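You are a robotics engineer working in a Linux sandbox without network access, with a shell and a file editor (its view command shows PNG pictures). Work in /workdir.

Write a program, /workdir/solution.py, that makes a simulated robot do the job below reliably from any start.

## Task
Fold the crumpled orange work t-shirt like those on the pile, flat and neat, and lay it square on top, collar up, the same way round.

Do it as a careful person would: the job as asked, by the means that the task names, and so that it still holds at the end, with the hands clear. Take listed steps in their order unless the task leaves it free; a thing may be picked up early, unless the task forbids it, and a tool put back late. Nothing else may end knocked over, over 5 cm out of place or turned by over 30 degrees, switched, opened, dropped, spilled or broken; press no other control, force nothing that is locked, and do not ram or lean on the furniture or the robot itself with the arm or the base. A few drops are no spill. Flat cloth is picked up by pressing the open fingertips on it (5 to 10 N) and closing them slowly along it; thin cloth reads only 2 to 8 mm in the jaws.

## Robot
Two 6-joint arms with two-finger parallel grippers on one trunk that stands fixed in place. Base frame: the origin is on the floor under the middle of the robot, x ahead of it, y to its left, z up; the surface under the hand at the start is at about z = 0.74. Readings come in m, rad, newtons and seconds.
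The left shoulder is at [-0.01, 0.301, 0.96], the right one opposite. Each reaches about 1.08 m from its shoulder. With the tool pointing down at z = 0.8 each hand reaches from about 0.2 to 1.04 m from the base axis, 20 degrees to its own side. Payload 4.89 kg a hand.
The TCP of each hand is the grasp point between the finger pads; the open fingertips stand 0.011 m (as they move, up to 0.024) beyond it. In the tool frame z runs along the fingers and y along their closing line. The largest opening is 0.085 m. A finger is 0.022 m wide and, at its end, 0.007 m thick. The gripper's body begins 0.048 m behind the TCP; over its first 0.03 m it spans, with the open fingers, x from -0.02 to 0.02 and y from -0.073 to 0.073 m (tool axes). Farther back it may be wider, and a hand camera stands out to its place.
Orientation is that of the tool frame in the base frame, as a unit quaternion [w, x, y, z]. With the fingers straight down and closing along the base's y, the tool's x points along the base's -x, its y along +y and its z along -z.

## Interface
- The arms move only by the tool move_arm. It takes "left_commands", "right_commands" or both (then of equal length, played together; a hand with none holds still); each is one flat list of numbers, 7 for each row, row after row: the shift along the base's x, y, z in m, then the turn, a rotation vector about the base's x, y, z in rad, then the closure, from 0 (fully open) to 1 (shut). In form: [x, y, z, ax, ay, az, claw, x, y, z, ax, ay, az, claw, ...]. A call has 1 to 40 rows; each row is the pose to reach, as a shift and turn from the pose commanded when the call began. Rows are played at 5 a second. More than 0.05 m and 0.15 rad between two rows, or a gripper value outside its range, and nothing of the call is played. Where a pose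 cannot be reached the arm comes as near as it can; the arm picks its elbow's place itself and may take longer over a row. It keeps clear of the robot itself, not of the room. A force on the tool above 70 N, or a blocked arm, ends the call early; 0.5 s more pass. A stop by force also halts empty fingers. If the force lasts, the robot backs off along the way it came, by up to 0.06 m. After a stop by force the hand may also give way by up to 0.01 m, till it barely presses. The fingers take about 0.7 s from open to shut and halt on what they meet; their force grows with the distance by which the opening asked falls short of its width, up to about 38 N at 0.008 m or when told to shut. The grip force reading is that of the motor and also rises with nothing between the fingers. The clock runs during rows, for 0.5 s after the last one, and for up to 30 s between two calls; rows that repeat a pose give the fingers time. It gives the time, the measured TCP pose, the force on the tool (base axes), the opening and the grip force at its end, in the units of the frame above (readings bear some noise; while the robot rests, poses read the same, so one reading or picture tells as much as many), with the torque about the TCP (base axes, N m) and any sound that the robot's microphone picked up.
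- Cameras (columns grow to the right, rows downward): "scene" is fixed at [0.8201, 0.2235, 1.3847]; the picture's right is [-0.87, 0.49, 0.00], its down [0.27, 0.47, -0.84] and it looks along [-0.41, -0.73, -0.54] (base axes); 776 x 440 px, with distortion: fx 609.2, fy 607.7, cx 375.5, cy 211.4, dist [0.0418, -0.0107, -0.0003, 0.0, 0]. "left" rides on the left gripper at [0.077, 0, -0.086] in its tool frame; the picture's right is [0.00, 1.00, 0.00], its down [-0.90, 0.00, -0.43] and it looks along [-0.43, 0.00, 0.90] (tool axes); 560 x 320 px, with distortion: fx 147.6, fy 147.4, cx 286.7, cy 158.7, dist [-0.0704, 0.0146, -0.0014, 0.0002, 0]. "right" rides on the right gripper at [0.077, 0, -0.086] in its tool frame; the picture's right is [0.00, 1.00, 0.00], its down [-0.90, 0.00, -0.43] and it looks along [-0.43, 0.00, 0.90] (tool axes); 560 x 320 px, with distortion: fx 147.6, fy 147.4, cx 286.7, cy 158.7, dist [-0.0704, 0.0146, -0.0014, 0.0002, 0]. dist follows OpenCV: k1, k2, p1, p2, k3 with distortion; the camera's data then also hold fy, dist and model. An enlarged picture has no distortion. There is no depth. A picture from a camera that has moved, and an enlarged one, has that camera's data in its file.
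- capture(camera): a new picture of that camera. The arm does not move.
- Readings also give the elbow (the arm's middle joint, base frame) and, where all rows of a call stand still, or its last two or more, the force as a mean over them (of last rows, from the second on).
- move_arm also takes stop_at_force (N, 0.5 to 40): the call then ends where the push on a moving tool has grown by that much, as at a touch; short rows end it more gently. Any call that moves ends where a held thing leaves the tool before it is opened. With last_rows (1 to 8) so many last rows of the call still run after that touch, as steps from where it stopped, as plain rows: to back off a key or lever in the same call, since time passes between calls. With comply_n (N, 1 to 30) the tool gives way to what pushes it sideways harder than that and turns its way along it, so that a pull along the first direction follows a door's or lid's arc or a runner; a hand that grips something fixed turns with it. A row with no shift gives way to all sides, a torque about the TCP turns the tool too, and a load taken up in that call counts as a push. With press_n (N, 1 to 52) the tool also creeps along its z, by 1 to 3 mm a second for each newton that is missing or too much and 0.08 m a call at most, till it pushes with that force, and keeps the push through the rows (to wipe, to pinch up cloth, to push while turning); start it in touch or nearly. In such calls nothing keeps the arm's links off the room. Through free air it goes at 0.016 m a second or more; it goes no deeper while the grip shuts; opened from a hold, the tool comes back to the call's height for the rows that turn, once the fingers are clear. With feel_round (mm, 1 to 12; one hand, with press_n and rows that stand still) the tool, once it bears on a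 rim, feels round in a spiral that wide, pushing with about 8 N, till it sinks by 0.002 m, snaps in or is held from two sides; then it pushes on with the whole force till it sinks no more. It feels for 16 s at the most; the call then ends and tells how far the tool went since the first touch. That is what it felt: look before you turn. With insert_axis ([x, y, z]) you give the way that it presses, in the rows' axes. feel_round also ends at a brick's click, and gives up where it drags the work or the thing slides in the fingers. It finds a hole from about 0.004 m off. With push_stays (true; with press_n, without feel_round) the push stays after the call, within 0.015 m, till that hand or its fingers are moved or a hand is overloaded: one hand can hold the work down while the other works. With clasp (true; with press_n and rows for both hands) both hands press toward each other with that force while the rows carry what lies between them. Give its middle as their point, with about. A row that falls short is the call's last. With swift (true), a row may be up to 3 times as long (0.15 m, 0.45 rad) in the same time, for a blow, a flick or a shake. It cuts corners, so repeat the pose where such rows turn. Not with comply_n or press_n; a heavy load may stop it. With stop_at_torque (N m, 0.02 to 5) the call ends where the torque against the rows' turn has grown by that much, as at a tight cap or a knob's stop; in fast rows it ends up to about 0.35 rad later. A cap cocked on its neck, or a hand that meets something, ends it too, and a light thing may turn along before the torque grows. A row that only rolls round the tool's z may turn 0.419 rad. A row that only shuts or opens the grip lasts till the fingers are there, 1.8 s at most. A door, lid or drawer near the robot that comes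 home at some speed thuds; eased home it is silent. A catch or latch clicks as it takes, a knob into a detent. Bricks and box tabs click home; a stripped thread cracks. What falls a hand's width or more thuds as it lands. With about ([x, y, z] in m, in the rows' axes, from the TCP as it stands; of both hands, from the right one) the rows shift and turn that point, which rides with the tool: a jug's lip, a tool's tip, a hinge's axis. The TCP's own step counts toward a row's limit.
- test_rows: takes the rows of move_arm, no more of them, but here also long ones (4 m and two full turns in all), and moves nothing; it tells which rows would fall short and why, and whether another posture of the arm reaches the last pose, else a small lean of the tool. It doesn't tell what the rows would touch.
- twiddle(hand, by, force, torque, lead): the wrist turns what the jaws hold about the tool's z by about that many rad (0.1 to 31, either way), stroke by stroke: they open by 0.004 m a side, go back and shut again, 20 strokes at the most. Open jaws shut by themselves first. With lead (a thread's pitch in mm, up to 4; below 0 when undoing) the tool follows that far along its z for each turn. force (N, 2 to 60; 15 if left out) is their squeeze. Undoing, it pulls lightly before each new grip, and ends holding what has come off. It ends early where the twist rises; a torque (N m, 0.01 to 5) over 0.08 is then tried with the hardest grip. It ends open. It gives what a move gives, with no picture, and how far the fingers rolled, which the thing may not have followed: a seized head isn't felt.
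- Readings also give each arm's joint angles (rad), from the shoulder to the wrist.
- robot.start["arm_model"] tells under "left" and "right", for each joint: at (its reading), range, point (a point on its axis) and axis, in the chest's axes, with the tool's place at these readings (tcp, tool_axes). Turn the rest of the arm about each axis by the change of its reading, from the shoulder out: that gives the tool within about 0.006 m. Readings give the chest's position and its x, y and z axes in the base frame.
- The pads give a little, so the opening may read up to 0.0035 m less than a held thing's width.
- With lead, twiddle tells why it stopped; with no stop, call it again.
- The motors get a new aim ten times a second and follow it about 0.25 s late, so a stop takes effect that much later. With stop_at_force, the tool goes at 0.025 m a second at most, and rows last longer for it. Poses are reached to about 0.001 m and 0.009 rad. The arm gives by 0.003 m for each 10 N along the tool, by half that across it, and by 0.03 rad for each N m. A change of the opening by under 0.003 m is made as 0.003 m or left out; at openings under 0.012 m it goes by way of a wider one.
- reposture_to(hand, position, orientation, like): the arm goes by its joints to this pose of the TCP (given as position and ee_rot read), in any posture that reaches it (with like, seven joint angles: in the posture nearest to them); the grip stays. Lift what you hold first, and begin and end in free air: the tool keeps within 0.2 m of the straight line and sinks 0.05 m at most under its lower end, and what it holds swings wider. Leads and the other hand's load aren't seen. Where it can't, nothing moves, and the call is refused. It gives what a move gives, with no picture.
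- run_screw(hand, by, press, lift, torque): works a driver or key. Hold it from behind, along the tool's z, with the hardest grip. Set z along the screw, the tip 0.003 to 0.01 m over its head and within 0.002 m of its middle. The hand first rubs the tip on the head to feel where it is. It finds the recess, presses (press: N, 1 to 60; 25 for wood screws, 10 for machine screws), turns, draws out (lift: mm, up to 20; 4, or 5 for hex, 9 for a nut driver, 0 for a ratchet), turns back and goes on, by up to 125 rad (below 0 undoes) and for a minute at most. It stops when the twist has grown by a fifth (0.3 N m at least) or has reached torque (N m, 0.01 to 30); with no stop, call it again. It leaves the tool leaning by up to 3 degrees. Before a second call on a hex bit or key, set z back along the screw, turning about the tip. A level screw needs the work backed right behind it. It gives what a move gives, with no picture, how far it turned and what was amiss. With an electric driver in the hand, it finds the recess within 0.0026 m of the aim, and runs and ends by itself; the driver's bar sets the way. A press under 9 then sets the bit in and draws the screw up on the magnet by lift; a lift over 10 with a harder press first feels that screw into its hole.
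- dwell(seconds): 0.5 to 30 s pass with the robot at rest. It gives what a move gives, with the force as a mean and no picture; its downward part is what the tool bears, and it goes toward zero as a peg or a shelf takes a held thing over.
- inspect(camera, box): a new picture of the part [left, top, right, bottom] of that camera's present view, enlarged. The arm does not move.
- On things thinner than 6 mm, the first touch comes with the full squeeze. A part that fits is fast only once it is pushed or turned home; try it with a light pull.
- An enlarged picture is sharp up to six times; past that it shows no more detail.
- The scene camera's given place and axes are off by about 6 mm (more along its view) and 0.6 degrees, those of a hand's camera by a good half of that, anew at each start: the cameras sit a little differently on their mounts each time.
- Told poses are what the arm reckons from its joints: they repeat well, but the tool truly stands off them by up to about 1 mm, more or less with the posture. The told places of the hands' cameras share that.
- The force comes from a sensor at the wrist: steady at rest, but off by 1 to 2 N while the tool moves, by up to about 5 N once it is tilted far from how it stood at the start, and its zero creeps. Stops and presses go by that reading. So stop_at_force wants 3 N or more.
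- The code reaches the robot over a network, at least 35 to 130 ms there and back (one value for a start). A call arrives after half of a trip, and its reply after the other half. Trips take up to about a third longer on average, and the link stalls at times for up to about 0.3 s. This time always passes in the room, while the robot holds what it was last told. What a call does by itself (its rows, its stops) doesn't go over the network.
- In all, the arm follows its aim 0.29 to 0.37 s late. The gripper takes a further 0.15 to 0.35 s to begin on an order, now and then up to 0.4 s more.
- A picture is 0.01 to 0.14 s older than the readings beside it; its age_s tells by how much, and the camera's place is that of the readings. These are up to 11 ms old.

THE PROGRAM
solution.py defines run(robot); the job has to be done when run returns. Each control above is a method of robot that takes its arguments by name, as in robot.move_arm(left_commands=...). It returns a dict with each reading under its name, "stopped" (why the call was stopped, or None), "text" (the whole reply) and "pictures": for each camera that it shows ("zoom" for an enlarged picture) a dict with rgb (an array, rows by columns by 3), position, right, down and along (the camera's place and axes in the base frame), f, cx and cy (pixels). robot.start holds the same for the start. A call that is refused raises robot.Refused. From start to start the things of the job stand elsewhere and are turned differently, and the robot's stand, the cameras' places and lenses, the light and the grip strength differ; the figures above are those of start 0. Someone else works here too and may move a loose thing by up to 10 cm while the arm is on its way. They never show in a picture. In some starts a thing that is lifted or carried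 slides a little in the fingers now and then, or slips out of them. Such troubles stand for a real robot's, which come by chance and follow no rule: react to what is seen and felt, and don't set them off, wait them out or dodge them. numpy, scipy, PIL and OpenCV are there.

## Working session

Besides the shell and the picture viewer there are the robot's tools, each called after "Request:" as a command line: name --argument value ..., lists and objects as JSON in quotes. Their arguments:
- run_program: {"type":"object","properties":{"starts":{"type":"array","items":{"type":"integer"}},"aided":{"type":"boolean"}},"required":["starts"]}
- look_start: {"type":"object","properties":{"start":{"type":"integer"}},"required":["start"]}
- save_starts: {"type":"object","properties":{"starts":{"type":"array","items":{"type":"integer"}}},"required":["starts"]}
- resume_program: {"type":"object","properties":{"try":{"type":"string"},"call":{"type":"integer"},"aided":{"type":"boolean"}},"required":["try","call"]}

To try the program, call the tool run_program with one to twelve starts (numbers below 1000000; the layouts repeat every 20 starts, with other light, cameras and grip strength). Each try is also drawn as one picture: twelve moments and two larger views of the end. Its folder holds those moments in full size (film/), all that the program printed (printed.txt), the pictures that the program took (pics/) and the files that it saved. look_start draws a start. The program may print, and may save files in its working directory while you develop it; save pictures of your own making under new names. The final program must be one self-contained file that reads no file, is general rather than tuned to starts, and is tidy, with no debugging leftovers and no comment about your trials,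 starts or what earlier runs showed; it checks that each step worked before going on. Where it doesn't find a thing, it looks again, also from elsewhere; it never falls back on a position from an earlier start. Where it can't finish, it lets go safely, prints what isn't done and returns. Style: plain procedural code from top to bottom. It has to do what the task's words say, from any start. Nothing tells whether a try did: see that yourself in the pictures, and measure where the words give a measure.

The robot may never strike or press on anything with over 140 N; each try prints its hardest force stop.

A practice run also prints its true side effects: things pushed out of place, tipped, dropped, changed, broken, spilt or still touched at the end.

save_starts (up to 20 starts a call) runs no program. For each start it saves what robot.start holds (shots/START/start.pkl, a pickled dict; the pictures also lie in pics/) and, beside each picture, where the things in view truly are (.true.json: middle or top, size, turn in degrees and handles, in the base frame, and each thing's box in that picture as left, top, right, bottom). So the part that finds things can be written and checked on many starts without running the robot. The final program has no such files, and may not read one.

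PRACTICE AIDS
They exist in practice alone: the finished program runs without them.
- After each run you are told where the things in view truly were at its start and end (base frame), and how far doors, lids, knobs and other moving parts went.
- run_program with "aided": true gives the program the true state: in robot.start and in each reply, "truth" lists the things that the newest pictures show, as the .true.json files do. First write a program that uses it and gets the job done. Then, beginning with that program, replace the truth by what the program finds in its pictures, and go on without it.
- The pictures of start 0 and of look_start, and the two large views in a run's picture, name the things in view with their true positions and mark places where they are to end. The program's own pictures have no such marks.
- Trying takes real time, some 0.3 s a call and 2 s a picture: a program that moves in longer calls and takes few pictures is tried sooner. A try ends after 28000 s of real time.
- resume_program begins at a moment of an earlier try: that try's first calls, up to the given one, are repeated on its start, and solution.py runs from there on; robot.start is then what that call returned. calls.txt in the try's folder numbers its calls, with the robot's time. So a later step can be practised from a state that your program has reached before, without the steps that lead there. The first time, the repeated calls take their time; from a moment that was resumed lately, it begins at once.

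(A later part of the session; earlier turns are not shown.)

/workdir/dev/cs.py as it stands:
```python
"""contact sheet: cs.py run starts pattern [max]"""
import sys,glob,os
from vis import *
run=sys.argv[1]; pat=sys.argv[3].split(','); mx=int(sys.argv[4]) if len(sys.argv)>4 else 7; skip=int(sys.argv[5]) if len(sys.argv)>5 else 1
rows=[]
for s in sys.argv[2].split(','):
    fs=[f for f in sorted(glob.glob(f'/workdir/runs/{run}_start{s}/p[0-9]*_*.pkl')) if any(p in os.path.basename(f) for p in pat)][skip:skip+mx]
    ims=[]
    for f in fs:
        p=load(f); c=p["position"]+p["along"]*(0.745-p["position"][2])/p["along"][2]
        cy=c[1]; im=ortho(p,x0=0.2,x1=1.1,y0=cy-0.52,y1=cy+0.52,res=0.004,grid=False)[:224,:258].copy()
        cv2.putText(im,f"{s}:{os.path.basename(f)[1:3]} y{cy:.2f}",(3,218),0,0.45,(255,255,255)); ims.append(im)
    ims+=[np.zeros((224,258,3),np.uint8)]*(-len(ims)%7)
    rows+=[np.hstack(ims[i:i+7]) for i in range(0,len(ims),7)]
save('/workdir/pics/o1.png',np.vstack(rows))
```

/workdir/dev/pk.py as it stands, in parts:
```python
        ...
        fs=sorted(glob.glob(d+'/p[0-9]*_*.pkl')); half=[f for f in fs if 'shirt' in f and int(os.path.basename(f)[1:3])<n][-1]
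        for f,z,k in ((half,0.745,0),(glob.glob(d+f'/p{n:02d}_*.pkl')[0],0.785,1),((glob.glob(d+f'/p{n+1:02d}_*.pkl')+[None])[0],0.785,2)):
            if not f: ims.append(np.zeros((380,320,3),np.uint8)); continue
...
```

Request:
run_program --starts '[60,61,62,63,64,66,68,70,72,73,76,79]' --aided true

```text
start 60: the program crashed; ended at 643 s after 225 calls; force stops 1, the hardest at 70 N; side effects: work tee is still touched; picture: runs/021_start60/film.png
truly, at the start (base frame, m): orange work t-shirt middle [0.573, -0.493, 0.781], its own corners (two of the hem, then the upper outer ends) [[0.433, -0.467, 0.742], [0.571, -0.475, 0.741], [0.497, -0.58, 0.743], [0.494, -0.423, 0.741]], the middle of its top edge [0.713, -0.484, 0.749], 13% lying open
truly, at the end (base frame, m): orange work t-shirt middle [0.673, -0.251, 1.116], its own corners (two of the hem, then the upper outer ends) [[0.642, 0.002, 1.098], [0.669, 0.004, 1.098], [0.622, -0.347, 0.971], [0.768, -0.374, 1.052]], the middle of its top edge [0.676, -0.414, 1.115], 20% lying open
Traceback (most recent call last):
  File "solution.py", line 1038, in run
    amiss = fold_shirt() if survey() else ["the pile was not found"]
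            ~~~~~~~~~~^^
  File "solution.py", line 1013, in fold_shirt
    done = unravel(take_end(ring, max(0, unravels - 1) + misses), 1 if unravels and not spreads and unravels % 3 else 2)
  File "solution.py", line 787, in unravel
    line["length"] = tauten(0.85 - line["length"]) - 0.03
                     ~~~~~~^^^^^^^^^^^^^^^^^^^^^^^
  File "solution.py", line 572, in tauten
    go({h: [(S["pos"][h] + [0, SIDE[h] * max(most, 0.005) / 2, 0],)] for h in HANDS}, step=0.02, stop_at_force=3)
    ~~^^^^^^^^^^^^^^^^^^^^^^^^^^^^^^^^^^^^^^^^^^^^^^^^^^^^^^^^^^^^^^^^^^^^^^^^^^^^^^^^^^^^^^^^^^^^^^^^^^^^^^^^^^^
  File "solution.py", line 452, in go
    return play(route(goals, step), **options)
  File "solution.py", line 416, in play
    reply = S["last"] = S["robot"].move_arm(**commands(rows), **options)
                        ^^^^^^^^^^^^^^^^^^^
  File "solution.py", line 41, in __getattr__
    if S["calls"] > 900 or time.time() - S["t0"] > LIMIT: raise SystemError("watchdog")  # DEV
                                                          ^^^^^^^^^^^^^^^^^^^^^^^^^^^^^
SystemError: watchdog

start 61: the program ran to its end; ended at 295 s after 122 calls; force stops 0; side effects: none; picture: runs/021_start61/film.png
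truly, at the start (base frame, m): orange work t-shirt middle [0.497, 0.231, 0.781], its own corners (two of the hem, then the upper outer ends) [[0.357, 0.261, 0.742], [0.495, 0.249, 0.741], [0.419, 0.146, 0.743], [0.42, 0.303, 0.741]], the middle of its top edge [0.637, 0.236, 0.749], 13% lying open; folded orange t-shirt middle [0.57, -0.274, 0.769], turned -89.0 degrees; folded orange t-shirt middle [0.576, -0.282, 0.749], turned -91.0 degrees
truly, at the end (base frame, m): orange work t-shirt middle [0.566, -0.275, 0.789], its own corners (two of the hem, then the upper outer ends) [[0.714, -0.211, 0.781], [0.695, -0.325, 0.79], [0.623, -0.227, 0.79], [0.614, -0.296, 0.78]], the middle of its top edge [0.74, -0.282, 0.786], 30% lying open
The shirt lies folded on the pile.

start 62: the program ran to its end; ended at 349 s after 129 calls; force stops 0; side effects: none; picture: runs/021_start62/film.png
truly, at the start (base frame, m): orange work t-shirt middle [0.621, 0.05, 0.781], its own corners (two of the hem, then the upper outer ends) [[0.488, 0.1, 0.742], [0.622, 0.069, 0.741], [0.532, -0.023, 0.743], [0.556, 0.132, 0.741]], the middle of its top edge [0.761, 0.035, 0.749], 13% lying open; folded orange t-shirt middle [0.67, -0.474, 0.769], turned -89.0 degrees; folded orange t-shirt middle [0.676, -0.482, 0.749], turned -91.0 degrees
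truly, at the end (base frame, m): orange work t-shirt middle [0.663, -0.48, 0.788], its own corners (two of the hem, then the upper outer ends) [[0.791, -0.4, 0.782], [0.803, -0.527, 0.781], [0.72, -0.43, 0.785], [0.707, -0.473, 0.783]], the middle of its top edge [0.849, -0.492, 0.781], 32% lying open
Not done: the shirt was not found.

start 63: the program crashed; ended at 652 s after 230 calls; force stops 0; side effects: none; picture: runs/021_start63/film.png
truly, at the start (base frame, m): orange work t-shirt middle [0.454, -0.062, 0.781], its own corners (two of the hem, then the upper outer ends) [[0.33, 0.01, 0.742], [0.458, -0.044, 0.741], [0.353, -0.118, 0.743], [0.403, 0.03, 0.741]], the middle of its top edge [0.589, -0.1, 0.749], 13% lying open; folded orange t-shirt middle [0.47, -0.574, 0.769], turned -89.0 degrees; folded orange t-shirt middle [0.476, -0.582, 0.749], turned -91.0 degrees
truly, at the end (base frame, m): orange work t-shirt middle [0.463, -0.592, 0.79], its own corners (two of the hem, then the upper outer ends) [[0.571, -0.535, 0.781], [0.601, -0.63, 0.791], [0.502, -0.56, 0.784], [0.524, -0.599, 0.78]], the middle of its top edge [0.653, -0.598, 0.781], 31% lying open; folded orange t-shirt middle [0.473, -0.579, 0.769], turned -86.0 degrees; folded orange t-shirt middle [0.479, -0.574, 0.749], turned -87.0 degrees
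Traceback (most recent call last):
  File "solution.py", line 1038, in run
    amiss = fold_shirt() if survey() else ["the pile was not found"]
            ~~~~~~~~~~^^
  File "solution.py", line 999, in fold_shirt
    amiss, spot = stack(half, 0.004 if S["last"]["clock"] < PATIENCE / 2 else 0.0)
                  ~~~~~^^^^^^^^^^^^^^^^^^^^^^^^^^^^^^^^^^^^^^^^^^^^^^^^^^^^^^^^^^^
  File "solution.py", line 976, in stack
    if not return_pile():
           ~~~~~~~~~~~^^
  File "solution.py", line 913, in return_pile
    outlines = blobs(orange(top_view(look_at_pile(), PILE_TOP - 0.009)), 0.07)
                                     ~~~~~~~~~~~~^^
  File "solution.py", line 653, in look_at_pile
    pic = look("right", S["pile"][0] - 0.25, S["pile"][1], 1.33)
  File "solution.py", line 622, in look
    go(goals)
    ~~^^^^^^^
  File "solution.py", line 452, in go
    return play(route(goals, step), **options)
  File "solution.py", line 416, in play
    reply = S["last"] = S["robot"].move_arm(**commands(rows), **options)
                        ^^^^^^^^^^^^^^^^^^^
  File "solution.py", line 41, in __getattr__
    if S["calls"] > 900 or time.time() - S["t0"] > LIMIT: raise SystemError("watchdog")  # DEV
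                                                          ^^^^^^^^^^^^^^^^^^^^^^^^^^^^^
SystemError: watchdog

start 64: the program ran to its end; ended at 283 s after 122 calls; force stops 0; side effects: none; picture: runs/021_start64/film.png
truly, at the start (base frame, m): orange work t-shirt middle [0.47, 0.252, 0.781], its own corners (two of the hem, then the upper outer ends) [[0.327, 0.253, 0.742], [0.465, 0.27, 0.741], [0.411, 0.153, 0.743], [0.38, 0.307, 0.741]], the middle of its top edge [0.606, 0.285, 0.749], 13% lying open; folded orange t-shirt middle [0.47, -0.274, 0.769], turned -89.0 degrees; folded orange t-shirt middle [0.476, -0.282, 0.749], turned -91.0 degrees
truly, at the end (base frame, m): orange work t-shirt middle [0.445, -0.267, 0.791], its own corners (two of the hem, then the upper outer ends) [[0.551, -0.25, 0.783], [0.558, -0.306, 0.784], [0.497, -0.227, 0.798], [0.508, -0.302, 0.78]], the middle of its top edge [0.645, -0.282, 0.781], 30% lying open
The shirt lies folded on the pile.

start 66: the program ran to its end; ended at 525 s after 193 calls; force stops 0; side effects: none; picture: runs/021_start66/film.png
truly, at the start (base frame, m): orange work t-shirt middle [0.478, 0.052, 0.781], its own corners (two of the hem, then the upper outer ends) [[0.354, 0.123, 0.742], [0.482, 0.07, 0.741], [0.378, -0.005, 0.743], [0.426, 0.144, 0.741]], the middle of its top edge [0.613, 0.015, 0.749], 13% lying open; folded orange t-shirt middle [0.47, -0.474, 0.769], turned -89.0 degrees; folded orange t-shirt middle [0.476, -0.482, 0.749], turned -91.0 degrees
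truly, at the end (base frame, m): orange work t-shirt middle [0.457, -0.468, 0.796], its own corners (two of the hem, then the upper outer ends) [[0.528, -0.4, 0.809], [0.566, -0.526, 0.785], [0.543, -0.451, 0.794], [0.47, -0.433, 0.78]], the middle of its top edge [0.658, -0.457, 0.781], 30% lying open; folded orange t-shirt middle [0.472, -0.472, 0.769], turned -86.0 degrees; folded orange t-shirt middle [0.477, -0.467, 0.749], turned -87.0 degrees
Not done: its front does not show in the middle.

start 68: the program ran to its end; ended at 358 s after 129 calls; force stops 0; side effects: none; picture: runs/021_start68/film.png
truly, at the start (base frame, m): orange work t-shirt middle [0.718, 0.117, 0.781], its own corners (two of the hem, then the upper outer ends) [[0.581, 0.157, 0.742], [0.717, 0.136, 0.741], [0.634, 0.038, 0.743], [0.646, 0.194, 0.741]], the middle of its top edge [0.858, 0.112, 0.749], 13% lying open; folded orange t-shirt middle [0.67, -0.374, 0.769], turned -89.0 degrees; folded orange t-shirt middle [0.676, -0.382, 0.749], turned -91.0 degrees
truly, at the end (base frame, m): orange work t-shirt middle [0.664, -0.375, 0.789], its own corners (two of the hem, then the upper outer ends) [[0.796, -0.297, 0.781], [0.805, -0.404, 0.78], [0.726, -0.327, 0.79], [0.709, -0.376, 0.78]], the middle of its top edge [0.85, -0.374, 0.781], 31% lying open
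Not done: the shirt was not found.

start 70: the program ran to its end; ended at 323 s after 117 calls; force stops 0; side effects: none; picture: runs/021_start70/film.png
truly, at the start (base frame, m): orange work t-shirt middle [0.703, -0.022, 0.781], its own corners (two of the hem, then the upper outer ends) [[0.565, 0.015, 0.742], [0.702, -0.004, 0.741], [0.62, -0.103, 0.743], [0.63, 0.054, 0.741]], the middle of its top edge [0.843, -0.024, 0.749], 13% lying open; folded orange t-shirt middle [0.77, -0.474, 0.769], turned -89.0 degrees; folded orange t-shirt middle [0.776, -0.482, 0.749], turned -91.0 degrees
truly, at the end (base frame, m): orange work t-shirt middle [0.753, -0.471, 0.79], its own corners (two of the hem, then the upper outer ends) [[0.863, -0.418, 0.787], [0.889, -0.528, 0.781], [0.811, -0.435, 0.786], [0.8, -0.486, 0.78]], the middle of its top edge [0.944, -0.474, 0.781], 31% lying open
Not done: the shirt was not found.

start 72: the program ran to its end; ended at 575 s after 204 calls; force stops 0; side effects: none; picture: runs/021_start72/film.png
truly, at the start (base frame, m): orange work t-shirt middle [0.558, -0.267, 0.781], its own corners (two of the hem, then the upper outer ends) [[0.417, -0.244, 0.742], [0.556, -0.249, 0.741], [0.485, -0.356, 0.743], [0.478, -0.199, 0.741]], the middle of its top edge [0.698, -0.255, 0.749], 13% lying open; folded orange t-shirt middle [0.57, -0.674, 0.769], turned -89.0 degrees; folded orange t-shirt middle [0.576, -0.682, 0.749], turned -91.0 degrees
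truly, at the end (base frame, m): orange work t-shirt middle [0.556, -0.676, 0.793], its own corners (two of the hem, then the upper outer ends) [[0.646, -0.74, 0.781], [0.731, -0.761, 0.781], [0.572, -0.654, 0.796], [0.627, -0.713, 0.785]], the middle of its top edge [0.737, -0.677, 0.784], 28% lying open; folded orange t-shirt middle [0.575, -0.671, 0.769], turned -86.0 degrees; folded orange t-shirt middle [0.58, -0.668, 0.749], turned -88.0 degrees
The shirt lies folded on the pile.

start 73: the program ran to its end; ended at 520 s after 193 calls; force stops 0; side effects: none; picture: runs/021_start73/film.png
truly, at the start (base frame, m): orange work t-shirt middle [0.547, 0.16, 0.781], its own corners (two of the hem, then the upper outer ends) [[0.43, 0.243, 0.742], [0.552, 0.178, 0.741], [0.441, 0.113, 0.743], [0.504, 0.257, 0.741]], the middle of its top edge [0.677, 0.109, 0.749], 13% lying open; folded orange t-shirt middle [0.57, -0.374, 0.769], turned -89.0 degrees; folded orange t-shirt middle [0.576, -0.382, 0.749], turned -91.0 degrees
truly, at the end (base frame, m): orange work t-shirt middle [0.544, -0.384, 0.791], its own corners (two of the hem, then the upper outer ends) [[0.638, -0.37, 0.78], [0.674, -0.429, 0.782], [0.599, -0.343, 0.799], [0.605, -0.401, 0.788]], the middle of its top edge [0.739, -0.38, 0.781], 31% lying open
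The shirt lies folded on the pile.

start 76: the program ran to its end; ended at 495 s after 174 calls; force stops 0; side effects: none; picture: runs/021_start76/film.png
truly, at the start (base frame, m): orange work t-shirt middle [0.499, -0.054, 0.781], its own corners (two of the hem, then the upper outer ends) [[0.357, -0.068, 0.742], [0.492, -0.037, 0.741], [0.451, -0.159, 0.743], [0.404, -0.009, 0.741]], the middle of its top edge [0.631, -0.006, 0.749], 13% lying open; folded orange t-shirt middle [0.57, -0.474, 0.769], turned -89.0 degrees; folded orange t-shirt middle [0.576, -0.482, 0.749], turned -91.0 degrees
truly, at the end (base frame, m): orange work t-shirt middle [0.562, -0.496, 0.789], its own corners (two of the hem, then the upper outer ends) [[0.691, -0.428, 0.781], [0.723, -0.556, 0.781], [0.605, -0.456, 0.785], [0.63, -0.509, 0.78]], the middle of its top edge [0.742, -0.488, 0.781], 30% lying open; folded orange t-shirt middle [0.573, -0.478, 0.769], turned -85.0 degrees; folded orange t-shirt middle [0.578, -0.472, 0.749], turned -87.0 degrees
Not done: the pile is not in its place.

start 79: the program crashed; ended at 642 s after 221 calls; force stops 0; side effects: none; picture: runs/021_start79/film.png
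truly, at the start (base frame, m): orange work t-shirt middle [0.764, -0.24, 0.781], its own corners (two of the hem, then the upper outer ends) [[0.622, -0.223, 0.742], [0.761, -0.222, 0.741], [0.695, -0.332, 0.743], [0.681, -0.176, 0.741]], the middle of its top edge [0.904, -0.222, 0.749], 13% lying open; folded orange t-shirt middle [0.72, -0.724, 0.769], turned -89.0 degrees
truly, at the end (base frame, m): orange work t-shirt middle [0.721, -0.091, 0.743], its own corners (two of the hem, then the upper outer ends) [[0.94, 0.272, 0.762], [0.523, 0.25, 0.751], [0.434, -0.277, 0.684], [0.821, -0.245, 0.741]], the middle of its top edge [0.747, -0.39, 0.743], 83% lying open
Traceback (most recent call last):
  File "solution.py", line 1038, in run
    amiss = fold_shirt() if survey() else ["the pile was not found"]
            ~~~~~~~~~~^^
  File "solution.py", line 986, in fold_shirt
    view, ring = find_shirt()
                 ~~~~~~~~~~^^
  File "solution.py", line 680, in find_shirt
    pic = look(hand, max(0.22, S["front"] - 0.02), y, 1.36, 12) if near is None else look(hand, near, y, 1.3)
          ~~~~^^^^^^^^^^^^^^^^^^^^^^^^^^^^^^^^^^^^^^^^^^^^^^^^^
  File "solution.py", line 623, in look
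    reply = S["robot"].capture(camera=h)  # DEV
            ^^^^^^^^^^^^^^^^^^
  File "solution.py", line 41, in __getattr__
    if S["calls"] > 900 or time.time() - S["t0"] > LIMIT: raise SystemError("watchdog")  # DEV
                                                          ^^^^^^^^^^^^^^^^^^^^^^^^^^^^^
SystemError: watchdog
```

```bash
cd /workdir; python3 dev/lg.py 021_start6 | grep -v "^     T" | cut -c1-260
```

```text
== 021_start60
 #2 t7 th325 s0.54 A0.046 pr0 [] e0007 p(6.5,10.8) p(4.3,5.9) L0.709
 #5 t98 th18 s0.60 A0.174 pr1 [] e0663 p(5.2) STOP:stopped in row 26 (right hand): the held
 #6 t128 th45 s0.65 A0.058 pr0 [] e0009 p(3.2) p(6.5,2.9) p(5.9,7.2) L0.726
 #9 t231 th218 s1.08 A0.182 pr1 [-1] e7008 p(5.9,4.0) SPREAD
 #10 t269 th182 s1.85 A0.302 pr1 [1, -1] e9999 l0.607,0.641 w0.425 p(2.0,4.0)
   taut 0.425 0.06 from 0.395
   H[0.353,0.208,-1.56]creases14.52length0.357rough0.001sides0.252-0.168shoulders0.331collar0.771
 #12 t315 th253 s0.91 A0.141 pr1 [] e1009 STOP:stopped in row 2 (left hand): the force  p(0.0)
 #13 t336 th254 s0.87 A0.141 pr1 [] e2009 p(0.0)
 #14 t360 th252 s0.86 A0.138 pr1 [] e0009 p(2.3) p(2.3,0.0) p(2.3,0.0)
 #17 t442 th188 s0.51 A0.054 pr0 [] e0006 p(3.2) p(5.2,2.9) p(2.9,6.5) STOP:stopped in row 5 (right hand): the held  L0.762
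 #20 t557 th288 s0.75 A0.074 pr0 [] e0006 p(5.2) p(4.0,3.2) p(3.6,6.8)
   [pinched] real 5179 call 223 clk 636.4 stop N
== 021_start61
 #2 t8 th319 s0.53 A0.045 pr0 [] e0006 p(10.8,3.6) p(3.2,3.2) L0.778
 #5 t91 th231 s1.73 A0.215 pr0 [-1] e9009 p(4.0,2.0) SPREAD
 #6 t135 th179 s1.80 A0.279 pr0 [1, -1] e9999 l0.580,0.616 w0.396 p(2.0,2.4) FLIPs
 #7 t169 th175 s2.08 A0.325 pr1 [1, -1] e9999 l0.631,0.629 w0.446 p(4.0,2.7) !right hand
   taut 0.446 0.025 from 0.44
   H[0.402,0.227,-1.56]creases1.2length0.355rough0.001sides0.253-0.231shoulders0.324collar1.0
   H[0.402,0.227,-1.56]creases1.32length0.355rough0.001sides0.254-0.23shoulders0.324collar1.0 p(4.8,4.4)
   PACKET 13 [0.571, -0.275, -1.558] creases 0.0 level [0.01, 0.005, -0.012, 0.004] min [0.008, 0.001, -0.018, 0.002] far [0.012, 0.011, -0.007, -0.007] print 29.72 [0.014, -0.012]
   home [0.571, -0.275, -1.558] [0.019, 0.018, 0.001]
   AMISS []
   TOP a (0.821, [0.566, -0.275, 0.79], [[0.722, -0.426, 0.797], [0.717, -0.121, 0.787], [0.417, -0.134, 0.812], [0.403, -0.413, 0.805]])
   TOP 0.112 (0.82, [0.566, -0.275, 0.79])
   TOP -0.112 (0.814, [0.566, -0.275, 0.789])
   TOP b (0.814, [0.566, -0.275, 0.789], [[0.724, -0.426, 0.792], [0.717, -0.121, 0.784], [0.418, -0.132, 0.807], [0.403, -0.414, 0.8]])
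   [END] real 3778 call 122 clk 294.6 stop None 
== 021_start62
 #2 t9 th314 s0.55 A0.045 pr0 [] e0007 p(7.5,4.0) p(4.4,4.0) L0.748
 #5 t96 th230 s1.68 A0.217 pr0 [-1] e9009 p(6.0,4.0) SPREAD
 #6 t143 th181 s1.74 A0.289 pr0 [1, -1] e9999 l0.609,0.627 w0.409 p(3.2,3.6) FLIPs
 #7 t179 th175 s1.87 A0.3 pr1 [1, -1] e9999 l0.622,0.627 w0.429 p(4.4,3.6)
   taut 0.429 0.033 from 0.44
   H[0.42,0.255,-1.56]creases0.0length0.366rough0.001sides0.236-0.243shoulders0.335collar1.0
   H[0.42,0.255,-1.56]creases0.0length0.366rough0.001sides0.238-0.243shoulders0.335collar1.0 p(3.2,6.0) p(6.4,7.5)
   PACKET 14 [0.668, -0.18, -1.528] creases 0.24 level [0.007, 0.016, -0.01, 0.004] min [0.003, 0.012, -0.011, 0.0] far [0.008, 0.017, -0.006, -0.008] print 28.4 [0.032, -0.007]
   home [0.674, -0.475, -1.557] [0.015, 0.025, 0.0]
   AMISS ['its size is off', 'its front does not show in the middle'] p(0.0)
   [END] real 3949 call 129 clk 348.8 stop None 
== 021_start63
 #2 t8 th307 s0.56 A0.044 pr0 [] e0007 p(2.2,8.1) p(2.2,3.3) L0.735
 #5 t100 th228 s0.71 A0.182 pr0 [] e8006 p(3.0) p(6.3,2.2) L0.716
 #7 t167 th301 s0.80 A0.2 pr0 [1] e0807 p(3.3,1.9) SPREAD
 #8 t205 th81 s0.95 A0.23 pr0 [-1, 1] e9998 l0.548,0.550 w0.381 p(3.3,3.0) FLIPs
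 #9 t240 th21 s1.62 A0.267 pr1 [1] e4919 p(3.3,3.3) SPREAD
 #10 t279 th2 s1.51 A0.258 pr1 [-1, 1] e9979 l0.577,0.613 w0.346 p(2.2,3.3) FLIPs
 #11 t311 th11 s1.28 A0.236 pr0 [-1] e8009 p(3.3,2.2) FLIPs
 #12 t348 th6 s1.34 A0.237 pr1 [] e7909 p(3.7) p(3.7,2.2) p(2.2,2.2) L0.806
 #15 t454 th311 s1.65 A0.211 pr0 [1] e0909 p(3.7,3.7) SPREAD
 #16 t491 th358 s1.84 A0.289 pr0 [-1, 1] e9999 l0.628,0.589 w0.411 p(3.7,3.0) FLIPs
 #17 t524 th6 s2.18 A0.324 pr1 [-1, 1] e9999 l0.635,0.639 w0.446 p(3.3,3.7)
   taut 0.446 0.03 from 0.44
   H[0.398,0.143,-1.575]creases0.0length0.374rough0.001sides0.245-0.247shoulders0.341collar1.0
   H[0.398,0.141,-1.571]creases0.0length0.374rough0.0sides0.243-0.249shoulders0.34collar1.0 p(3.3,3.7) p(7.0,6.3)
   PACKET 24 [0.469, -0.344, -1.512] creases 3.16 level [0.003, 0.018, -0.008, 0.002] min [-0.001, 0.014, -0.01, 0.002] far [0.005, 0.02, -0.003, -0.009] print 24.16 [0.019, -0.003]
   [pushed] real 5197 call 229 clk 649.8 stop No
== 021_start64
 #2 t8 th330 s0.53 A0.045 pr0 [] e0006 p(10.9,3.1) p(4.0,3.1) L0.742
 #5 t92 th229 s1.79 A0.229 pr0 [-1] e9009 p(3.1,2.8) SPREAD
 #6 t129 th181 s2.04 A0.306 pr0 [1, -1] e9999 l0.631,0.630 w0.425 p(3.1,2.8) FLIPs
 #7 t162 th174 s2.01 A0.314 pr1 [1, -1] e9999 l0.626,0.628 w0.440 p(3.1,3.1) !right hand
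   taut 0.44 0.036 from 0.44
   H[0.411,0.206,-1.55]creases0.0length0.364rough0.001sides0.239-0.241shoulders0.332collar1.0
   H[0.411,0.206,-1.55]creases0.0length0.364rough0.001sides0.239-0.241shoulders0.332collar1.0 p(4.3,4.0)
   PACKET 13 [0.474, -0.272, -1.557] creases 0.0 level [0.006, 0.003, 0.006, 0.002] min [-0.007, -0.005, 0.001, 0.005] far [0.007, 0.003, 0.012, -0.005] print 29.16 [0.009, -0.012]
   home [0.474, -0.272, -1.557] [0.015, 0.011, 0.02]
   AMISS []
   TOP a (0.829, [0.445, -0.267, 0.793], [[0.622, -0.415, 0.788], [0.622, -0.137, 0.795], [0.289, -0.157, 0.804], [0.291, -0.401, 0.809]])
   TOP 0.112 (0.829, [0.445, -0.267, 0.792])
   TOP -0.112 (0.818, [0.445, -0.267, 0.791])
   TOP b (0.818, [0.445, -0.267, 0.791], [[0.623, -0.416, 0.784], [0.621, -0.139, 0.796], [0.293, -0.154, 0.792], [0.301, -0.415, 0.797]])
   [END] real 3586 call 122 clk 282.9 stop None 
== 021_start66
 #2 t9 th308 s0.53 A0.044 pr0 [] e0007 p(7.5,7.5) p(4.8,4.5) L0.695
 #5 t103 th205 s0.66 A0.144 pr1 [] e2009 p(3.3) p(2.7,3.6) L0.699
 #7 t164 th92 s0.81 A0.21 pr0 [] e9990 p(3.6) p(3.6,3.9) L0.712
 #9 t234 th235 s1.63 A0.196 pr0 [-1] e6009 p(2.7,3.9) SPREAD
 #10 t273 th182 s1.77 A0.263 pr1 [1, -1] e8999 l0.540,0.569 w0.407 p(3.9,3.6) FLIPs
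 #11 t309 th174 s1.88 A0.287 pr0 [1, -1] e9999 l0.571,0.551 w0.441 p(2.4,2.7) FLIPs
 #12 t340 th174 s1.62 A0.291 pr1 [1, -1] e9769 l0.598,0.607 w0.436 p(2.4,3.3) FLIPs
 #13 t372 th176 s1.80 A0.294 pr0 [1, -1] e8999 l0.583,0.628 w0.389 p(2.4,3.3) FLIPs
 #14 t404 th177 s1.79 A0.303 pr1 [] e9999 l0.622,0.609 w0.423 p(3.6,3.6)
   taut 0.423 0.032 from 0.44
   H[0.407,0.157,-1.558]creases7.8length0.36rough0.002sides0.241-0.219shoulders0.327collar1.0
   H[0.407,0.159,-1.563]creases7.28length0.359rough0.001sides0.243-0.217shoulders0.328collar1.0 p(5.1,3.6)
   PACKET 21 [0.464, -0.338, -1.511] creases 2.8 level [0.006, 0.0, 0.007, 0.009] min [-0.009, -0.007, -0.002, 0.007] far [0.011, 0.005, 0.01, -0.004] print 26.96 [0.044, -0.005]
   home [0.47, -0.475, -1.559] [0.017, 0.008, 0.016]
   AMISS ['its front does not show in the middle']
   [END] real 5021 call 193 clk 524.6 stop None 
== 021_start68
 #2 t8 th212 s0.49 A0.047 pr0 [] e0007 p(7.6,4.0) p(8.0,3.6) L0.741
 #5 t103 th230 s1.66 A0.208 pr0 [-1] e9009 p(7.6,4.8) SPREAD
 #6 t143 th182 s1.74 A0.286 pr0 [1, -1] e9999 l0.612,0.630 w0.399 p(2.4,3.2) FLIPs
 #7 t181 th176 s1.87 A0.306 pr1 [1, -1] e9999 l0.627,0.635 w0.436 p(4.4,2.4)
   taut 0.436 0.041 from 0.44
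   H[0.418,0.313,-1.571]creases0.36length0.36rough0.001sides0.243-0.237shoulders0.328collar1.0
   H[0.417,0.311,-1.565]creases0.16length0.361rough0.001sides0.241-0.237shoulders0.328collar1.0 p(3.6,3.6) p(6.0,7.6)
   PACKET 14 [0.664, -0.181, -1.512] creases 3.2 level [0.012, 0.011, -0.008, 0.005] min [0.01, 0.009, -0.01, 0.006] far [0.013, 0.015, -0.007, -0.006] print 31.84 [0.023, -0.016]
   home [0.67, -0.372, -1.556] [0.029, 0.021, 0.003]
   AMISS ['its size is off'] p(0.0)
   [END] real 4102 call 129 clk 357.8 stop None 
```

```bash
cd /workdir && python3 dev/lg.py 021_start7 | grep -v "^     T" | cut -c1-260
```

```text
== 021_start70
 #2 t8 th320 s0.53 A0.045 pr0 [] e0007 p(3.5,8.4) p(3.5,4.0) L0.604
 #5 t98 th341 s1.28 A0.191 pr1 [1] e0729 p(4.8,2.4) SPREAD
 #6 t135 th355 s1.71 A0.297 pr1 [-1, 1] e9999 l0.621,0.632 w0.398 p(3.5,3.5)
   taut 0.398 0.044 from 0.385
   H[0.515,0.334,-1.584]creases7.6length0.358rough0.001sides0.217-0.237shoulders0.325collar1.0
   H[0.515,0.334,-1.585]creases7.68length0.358rough0.001sides0.217-0.237shoulders0.325collar1.0 p(3.3,4.4) p(7.9,8.4)
   PACKET 13 [0.765, -0.068, -1.537] creases 1.92 level [0.009, 0.01, 0.003, -0.002] min [0.008, 0.008, -0.007, -0.004] far [0.01, 0.018, 0.004, -0.015] print 25.6 [0.008, -0.016]
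   home [0.771, -0.473, -1.56] [0.025, 0.015, 0.01]
   AMISS ['its size is off'] p(0.0)
   [END] real 3773 call 117 clk 323.1 stop None 
== 021_start72
 #2 t8 th330 s0.53 A0.046 pr0 [] e0008 p(3.2,9.2) p(2.9,3.2) L0.716
 #5 t102 th20 s0.85 A0.188 pr1 [] e0773 p(5.3) p(3.2,4.8) L0.73
 #7 t170 th194 s0.67 A0.138 pr0 [] e5016 p(1.6) p(5.3,1.6) L0.732
 #9 t237 th236 s0.79 A0.197 pr0 [] e5008 p(3.2) p(3.2,2.9) p(5.6,2.9) L0.694
 #12 t343 th171 s0.78 A0.181 pr0 [] e6064 p(3.2) p(2.4,2.9) L0.731
 #14 t415 th315 s0.83 A0.192 pr1 [1] e0708 p(2.4,3.2) SPREAD
 #15 t450 th10 s1.62 A0.309 pr1 [-1, 1] e9999 l0.624,0.631 w0.408 p(1.9,3.2)
   taut 0.408 0.059 from 0.369
   H[0.308,0.114,-1.571]creases0.96length0.35rough0.001sides0.232-0.272shoulders0.334collar0.971
   H[0.308,0.112,-1.564]creases1.44length0.351rough0.001sides0.232-0.274shoulders0.333collar0.971 STOP:stopped in row 6 (left hand): the held t p(5.6,1.9)
   PACKET 22 [0.563, -0.274, -1.526] creases 3.32 level [-0.001, 0.003, 0.006, 0.0] min [-0.007, -0.006, -0.005, -0.008] far [0.001, 0.008, 0.01, -0.021] print 33.76 [-0.016, -0.039]
   home [0.567, -0.675, -1.557] [0.009, 0.014, 0.013]
   AMISS []
   [END] real 4852 call 204 clk 574.5 stop None 
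== 021_start73
 #2 t8 th196 s0.53 A0.045 pr0 [] e0006 p(7.6,3.6) p(5.6,3.2) L0.647
 #5 t100 th186 s0.66 A0.107 pr0 [] e9033 p(3.2) p(2.7,3.2) L0.71
 #7 t163 th91 s0.94 A0.233 pr0 [] e9990 p(3.6) p(3.2,4.4) L0.708
 #9 t234 th230 s1.60 A0.196 pr0 [-1] e8009 p(3.2,2.4) SPREAD
 #10 t269 th184 s1.76 A0.266 pr1 [1, -1] e9999 l0.540,0.565 w0.415 p(6.0,2.4) FLIPs
 #11 t305 th174 s1.83 A0.286 pr0 [1, -1] e9999 l0.573,0.559 w0.441 p(2.7,2.7) FLIPs
 #12 t341 th175 s1.72 A0.286 pr1 [1, -1] e9879 l0.580,0.549 w0.444 p(2.7,3.2) FLIPs
 #13 t374 th174 s1.82 A0.287 pr0 [1, -1] e9999 l0.557,0.617 w0.423 p(2.7,3.6) FLIPs
 #14 t410 th176 s2.08 A0.317 pr1 [] e9999 l0.629,0.624 w0.443 p(4.0,3.2)
   taut 0.443 0.022 from 0.44
   H[0.414,0.206,-1.554]creases2.08length0.355rough0.001sides0.239-0.244shoulders0.324collar1.0
   H[0.414,0.203,-1.547]creases1.48length0.356rough0.001sides0.236-0.247shoulders0.326collar1.0 p(5.2,5.2)
   PACKET 21 [0.566, -0.275, -1.495] creases 0.08 level [0.002, 0.012, 0.007, -0.004] min [-0.002, 0.007, -0.002, -0.005] far [0.003, 0.015, 0.01, -0.014] print 27.16 [0.018, -0.015]
   home [0.572, -0.38, -1.552] [0.006, 0.033, 0.018]
   AMISS []
   [END] real 4962 call 193 clk 519.9 stop None 
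== 021_start76
 #2 t8 th340 s0.52 A0.046 pr0 [] e0006 p(3.3,12.3) p(3.3,2.4) L0.697
 #5 t96 th26 s0.90 A0.2 pr1 [] e0794 p(4.4) p(6.8,2.9) L0.713
 #7 t169 th304 s0.62 A0.171 pr0 [1] e0808 p(2.4,2.9) SPREAD
 #8 t205 th15 s1.21 A0.164 pr0 [] e0908 p(3.3) p(3.3,3.5) p(5.5,3.3) L0.766
 #11 t314 th311 s1.67 A0.206 pr1 [1] e0909 p(3.5,3.5) SPREAD
 #12 t356 th359 s1.90 A0.298 pr1 [-1, 1] e9999 l0.629,0.609 w0.415 p(2.9,5.5)
   taut 0.415 0.049 from 0.44
   H[0.405,0.192,-1.58]creases0.0length0.362rough0.001sides0.225-0.251shoulders0.332collar1.0
   H[0.405,0.192,-1.579]creases0.0length0.362rough0.001sides0.225-0.251shoulders0.332collar1.0 p(4.0,3.3) p(8.4,5.9)
   PACKET 19 [0.567, -0.274, -1.507] creases 0.0 level [0.003, 0.018, -0.007, -0.006] min [-0.001, 0.015, -0.009, -0.006] far [0.004, 0.019, -0.002, -0.014] print 25.28 [0.019, -0.016]
   home [0.573, -0.48, -1.557] [0.006, 0.043, 0.002]
   AMISS ['the pile is not in its place']
   [END] real 4759 call 174 clk 495.0 stop None 
== 021_start79
 #2 t8 th330 s0.49 A0.048 pr0 [] e0007 p(3.5,12.1) p(3.5,2.9) L0.729
 #5 t100 th321 s1.35 A0.199 pr1 [1] e0909 p(3.3,3.3) SPREAD
 #6 t133 th356 s1.77 A0.306 pr1 [-1, 1] e9999 l0.632,0.634 w0.433 p(0.0,4.0)
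 #7 t159 th356 s1.76 A0.3 pr1 [-1, 1] e9999 l0.620,0.614 w0.434 p(7.3,3.5)
   taut 0.434 0.027 from 0.387
 #8 t206 th106 s0.66 A0.052 pr0 [] e0008 p(1.5) STOP:stopped in row 9 (right hand): the held 
 #9 t228 th101 s0.61 A0.067 pr1 [] e0008 p(0.0)
 #10 t252 th321 s0.60 A0.065 pr0 [] e0008 p(4.4) p(4.4,4.0) p(4.8,4.0) L0.757
 #13 t358 th331 s0.54 A0.112 pr0 [] e0605 p(2.9) p(2.9,2.9) L0.691
 #15 t429 th156 s1.00 A0.21 pr0 [] e7093 p(2.4) p(2.4,7.3) L0.715
 #17 t499 th344 s0.78 A0.132 pr0 [] e0636 p(4.0) p(3.5,3.3) p(3.3,7.3) L0.764
 #20 t603 th229 s1.74 A0.215 pr1 [-1] e9009 p(4.8,3.3) SPREAD
   [down] real 5192 call 219 clk 635.7 stop None
```

```bash
cd /workdir/dev && python3 - <<'EOF'
import re
s=open('pk.py').read().replace("glob.glob(d+f'/p{n+1:02d}_*.pkl')+[None]","glob.glob(d+f'/p{n+1:02d}_pile.pkl')+[None]"); open('pk.py','w').write(s)
EOF
python3 pk.py 021 61,62,63,64,66,68,70,72,73,76; cp ../pics/o1.png ../pics/o2.png; python3 cs.py 021 60,63,66,72,73,76,79 shirt 14 1
```

```text
(no output)
```

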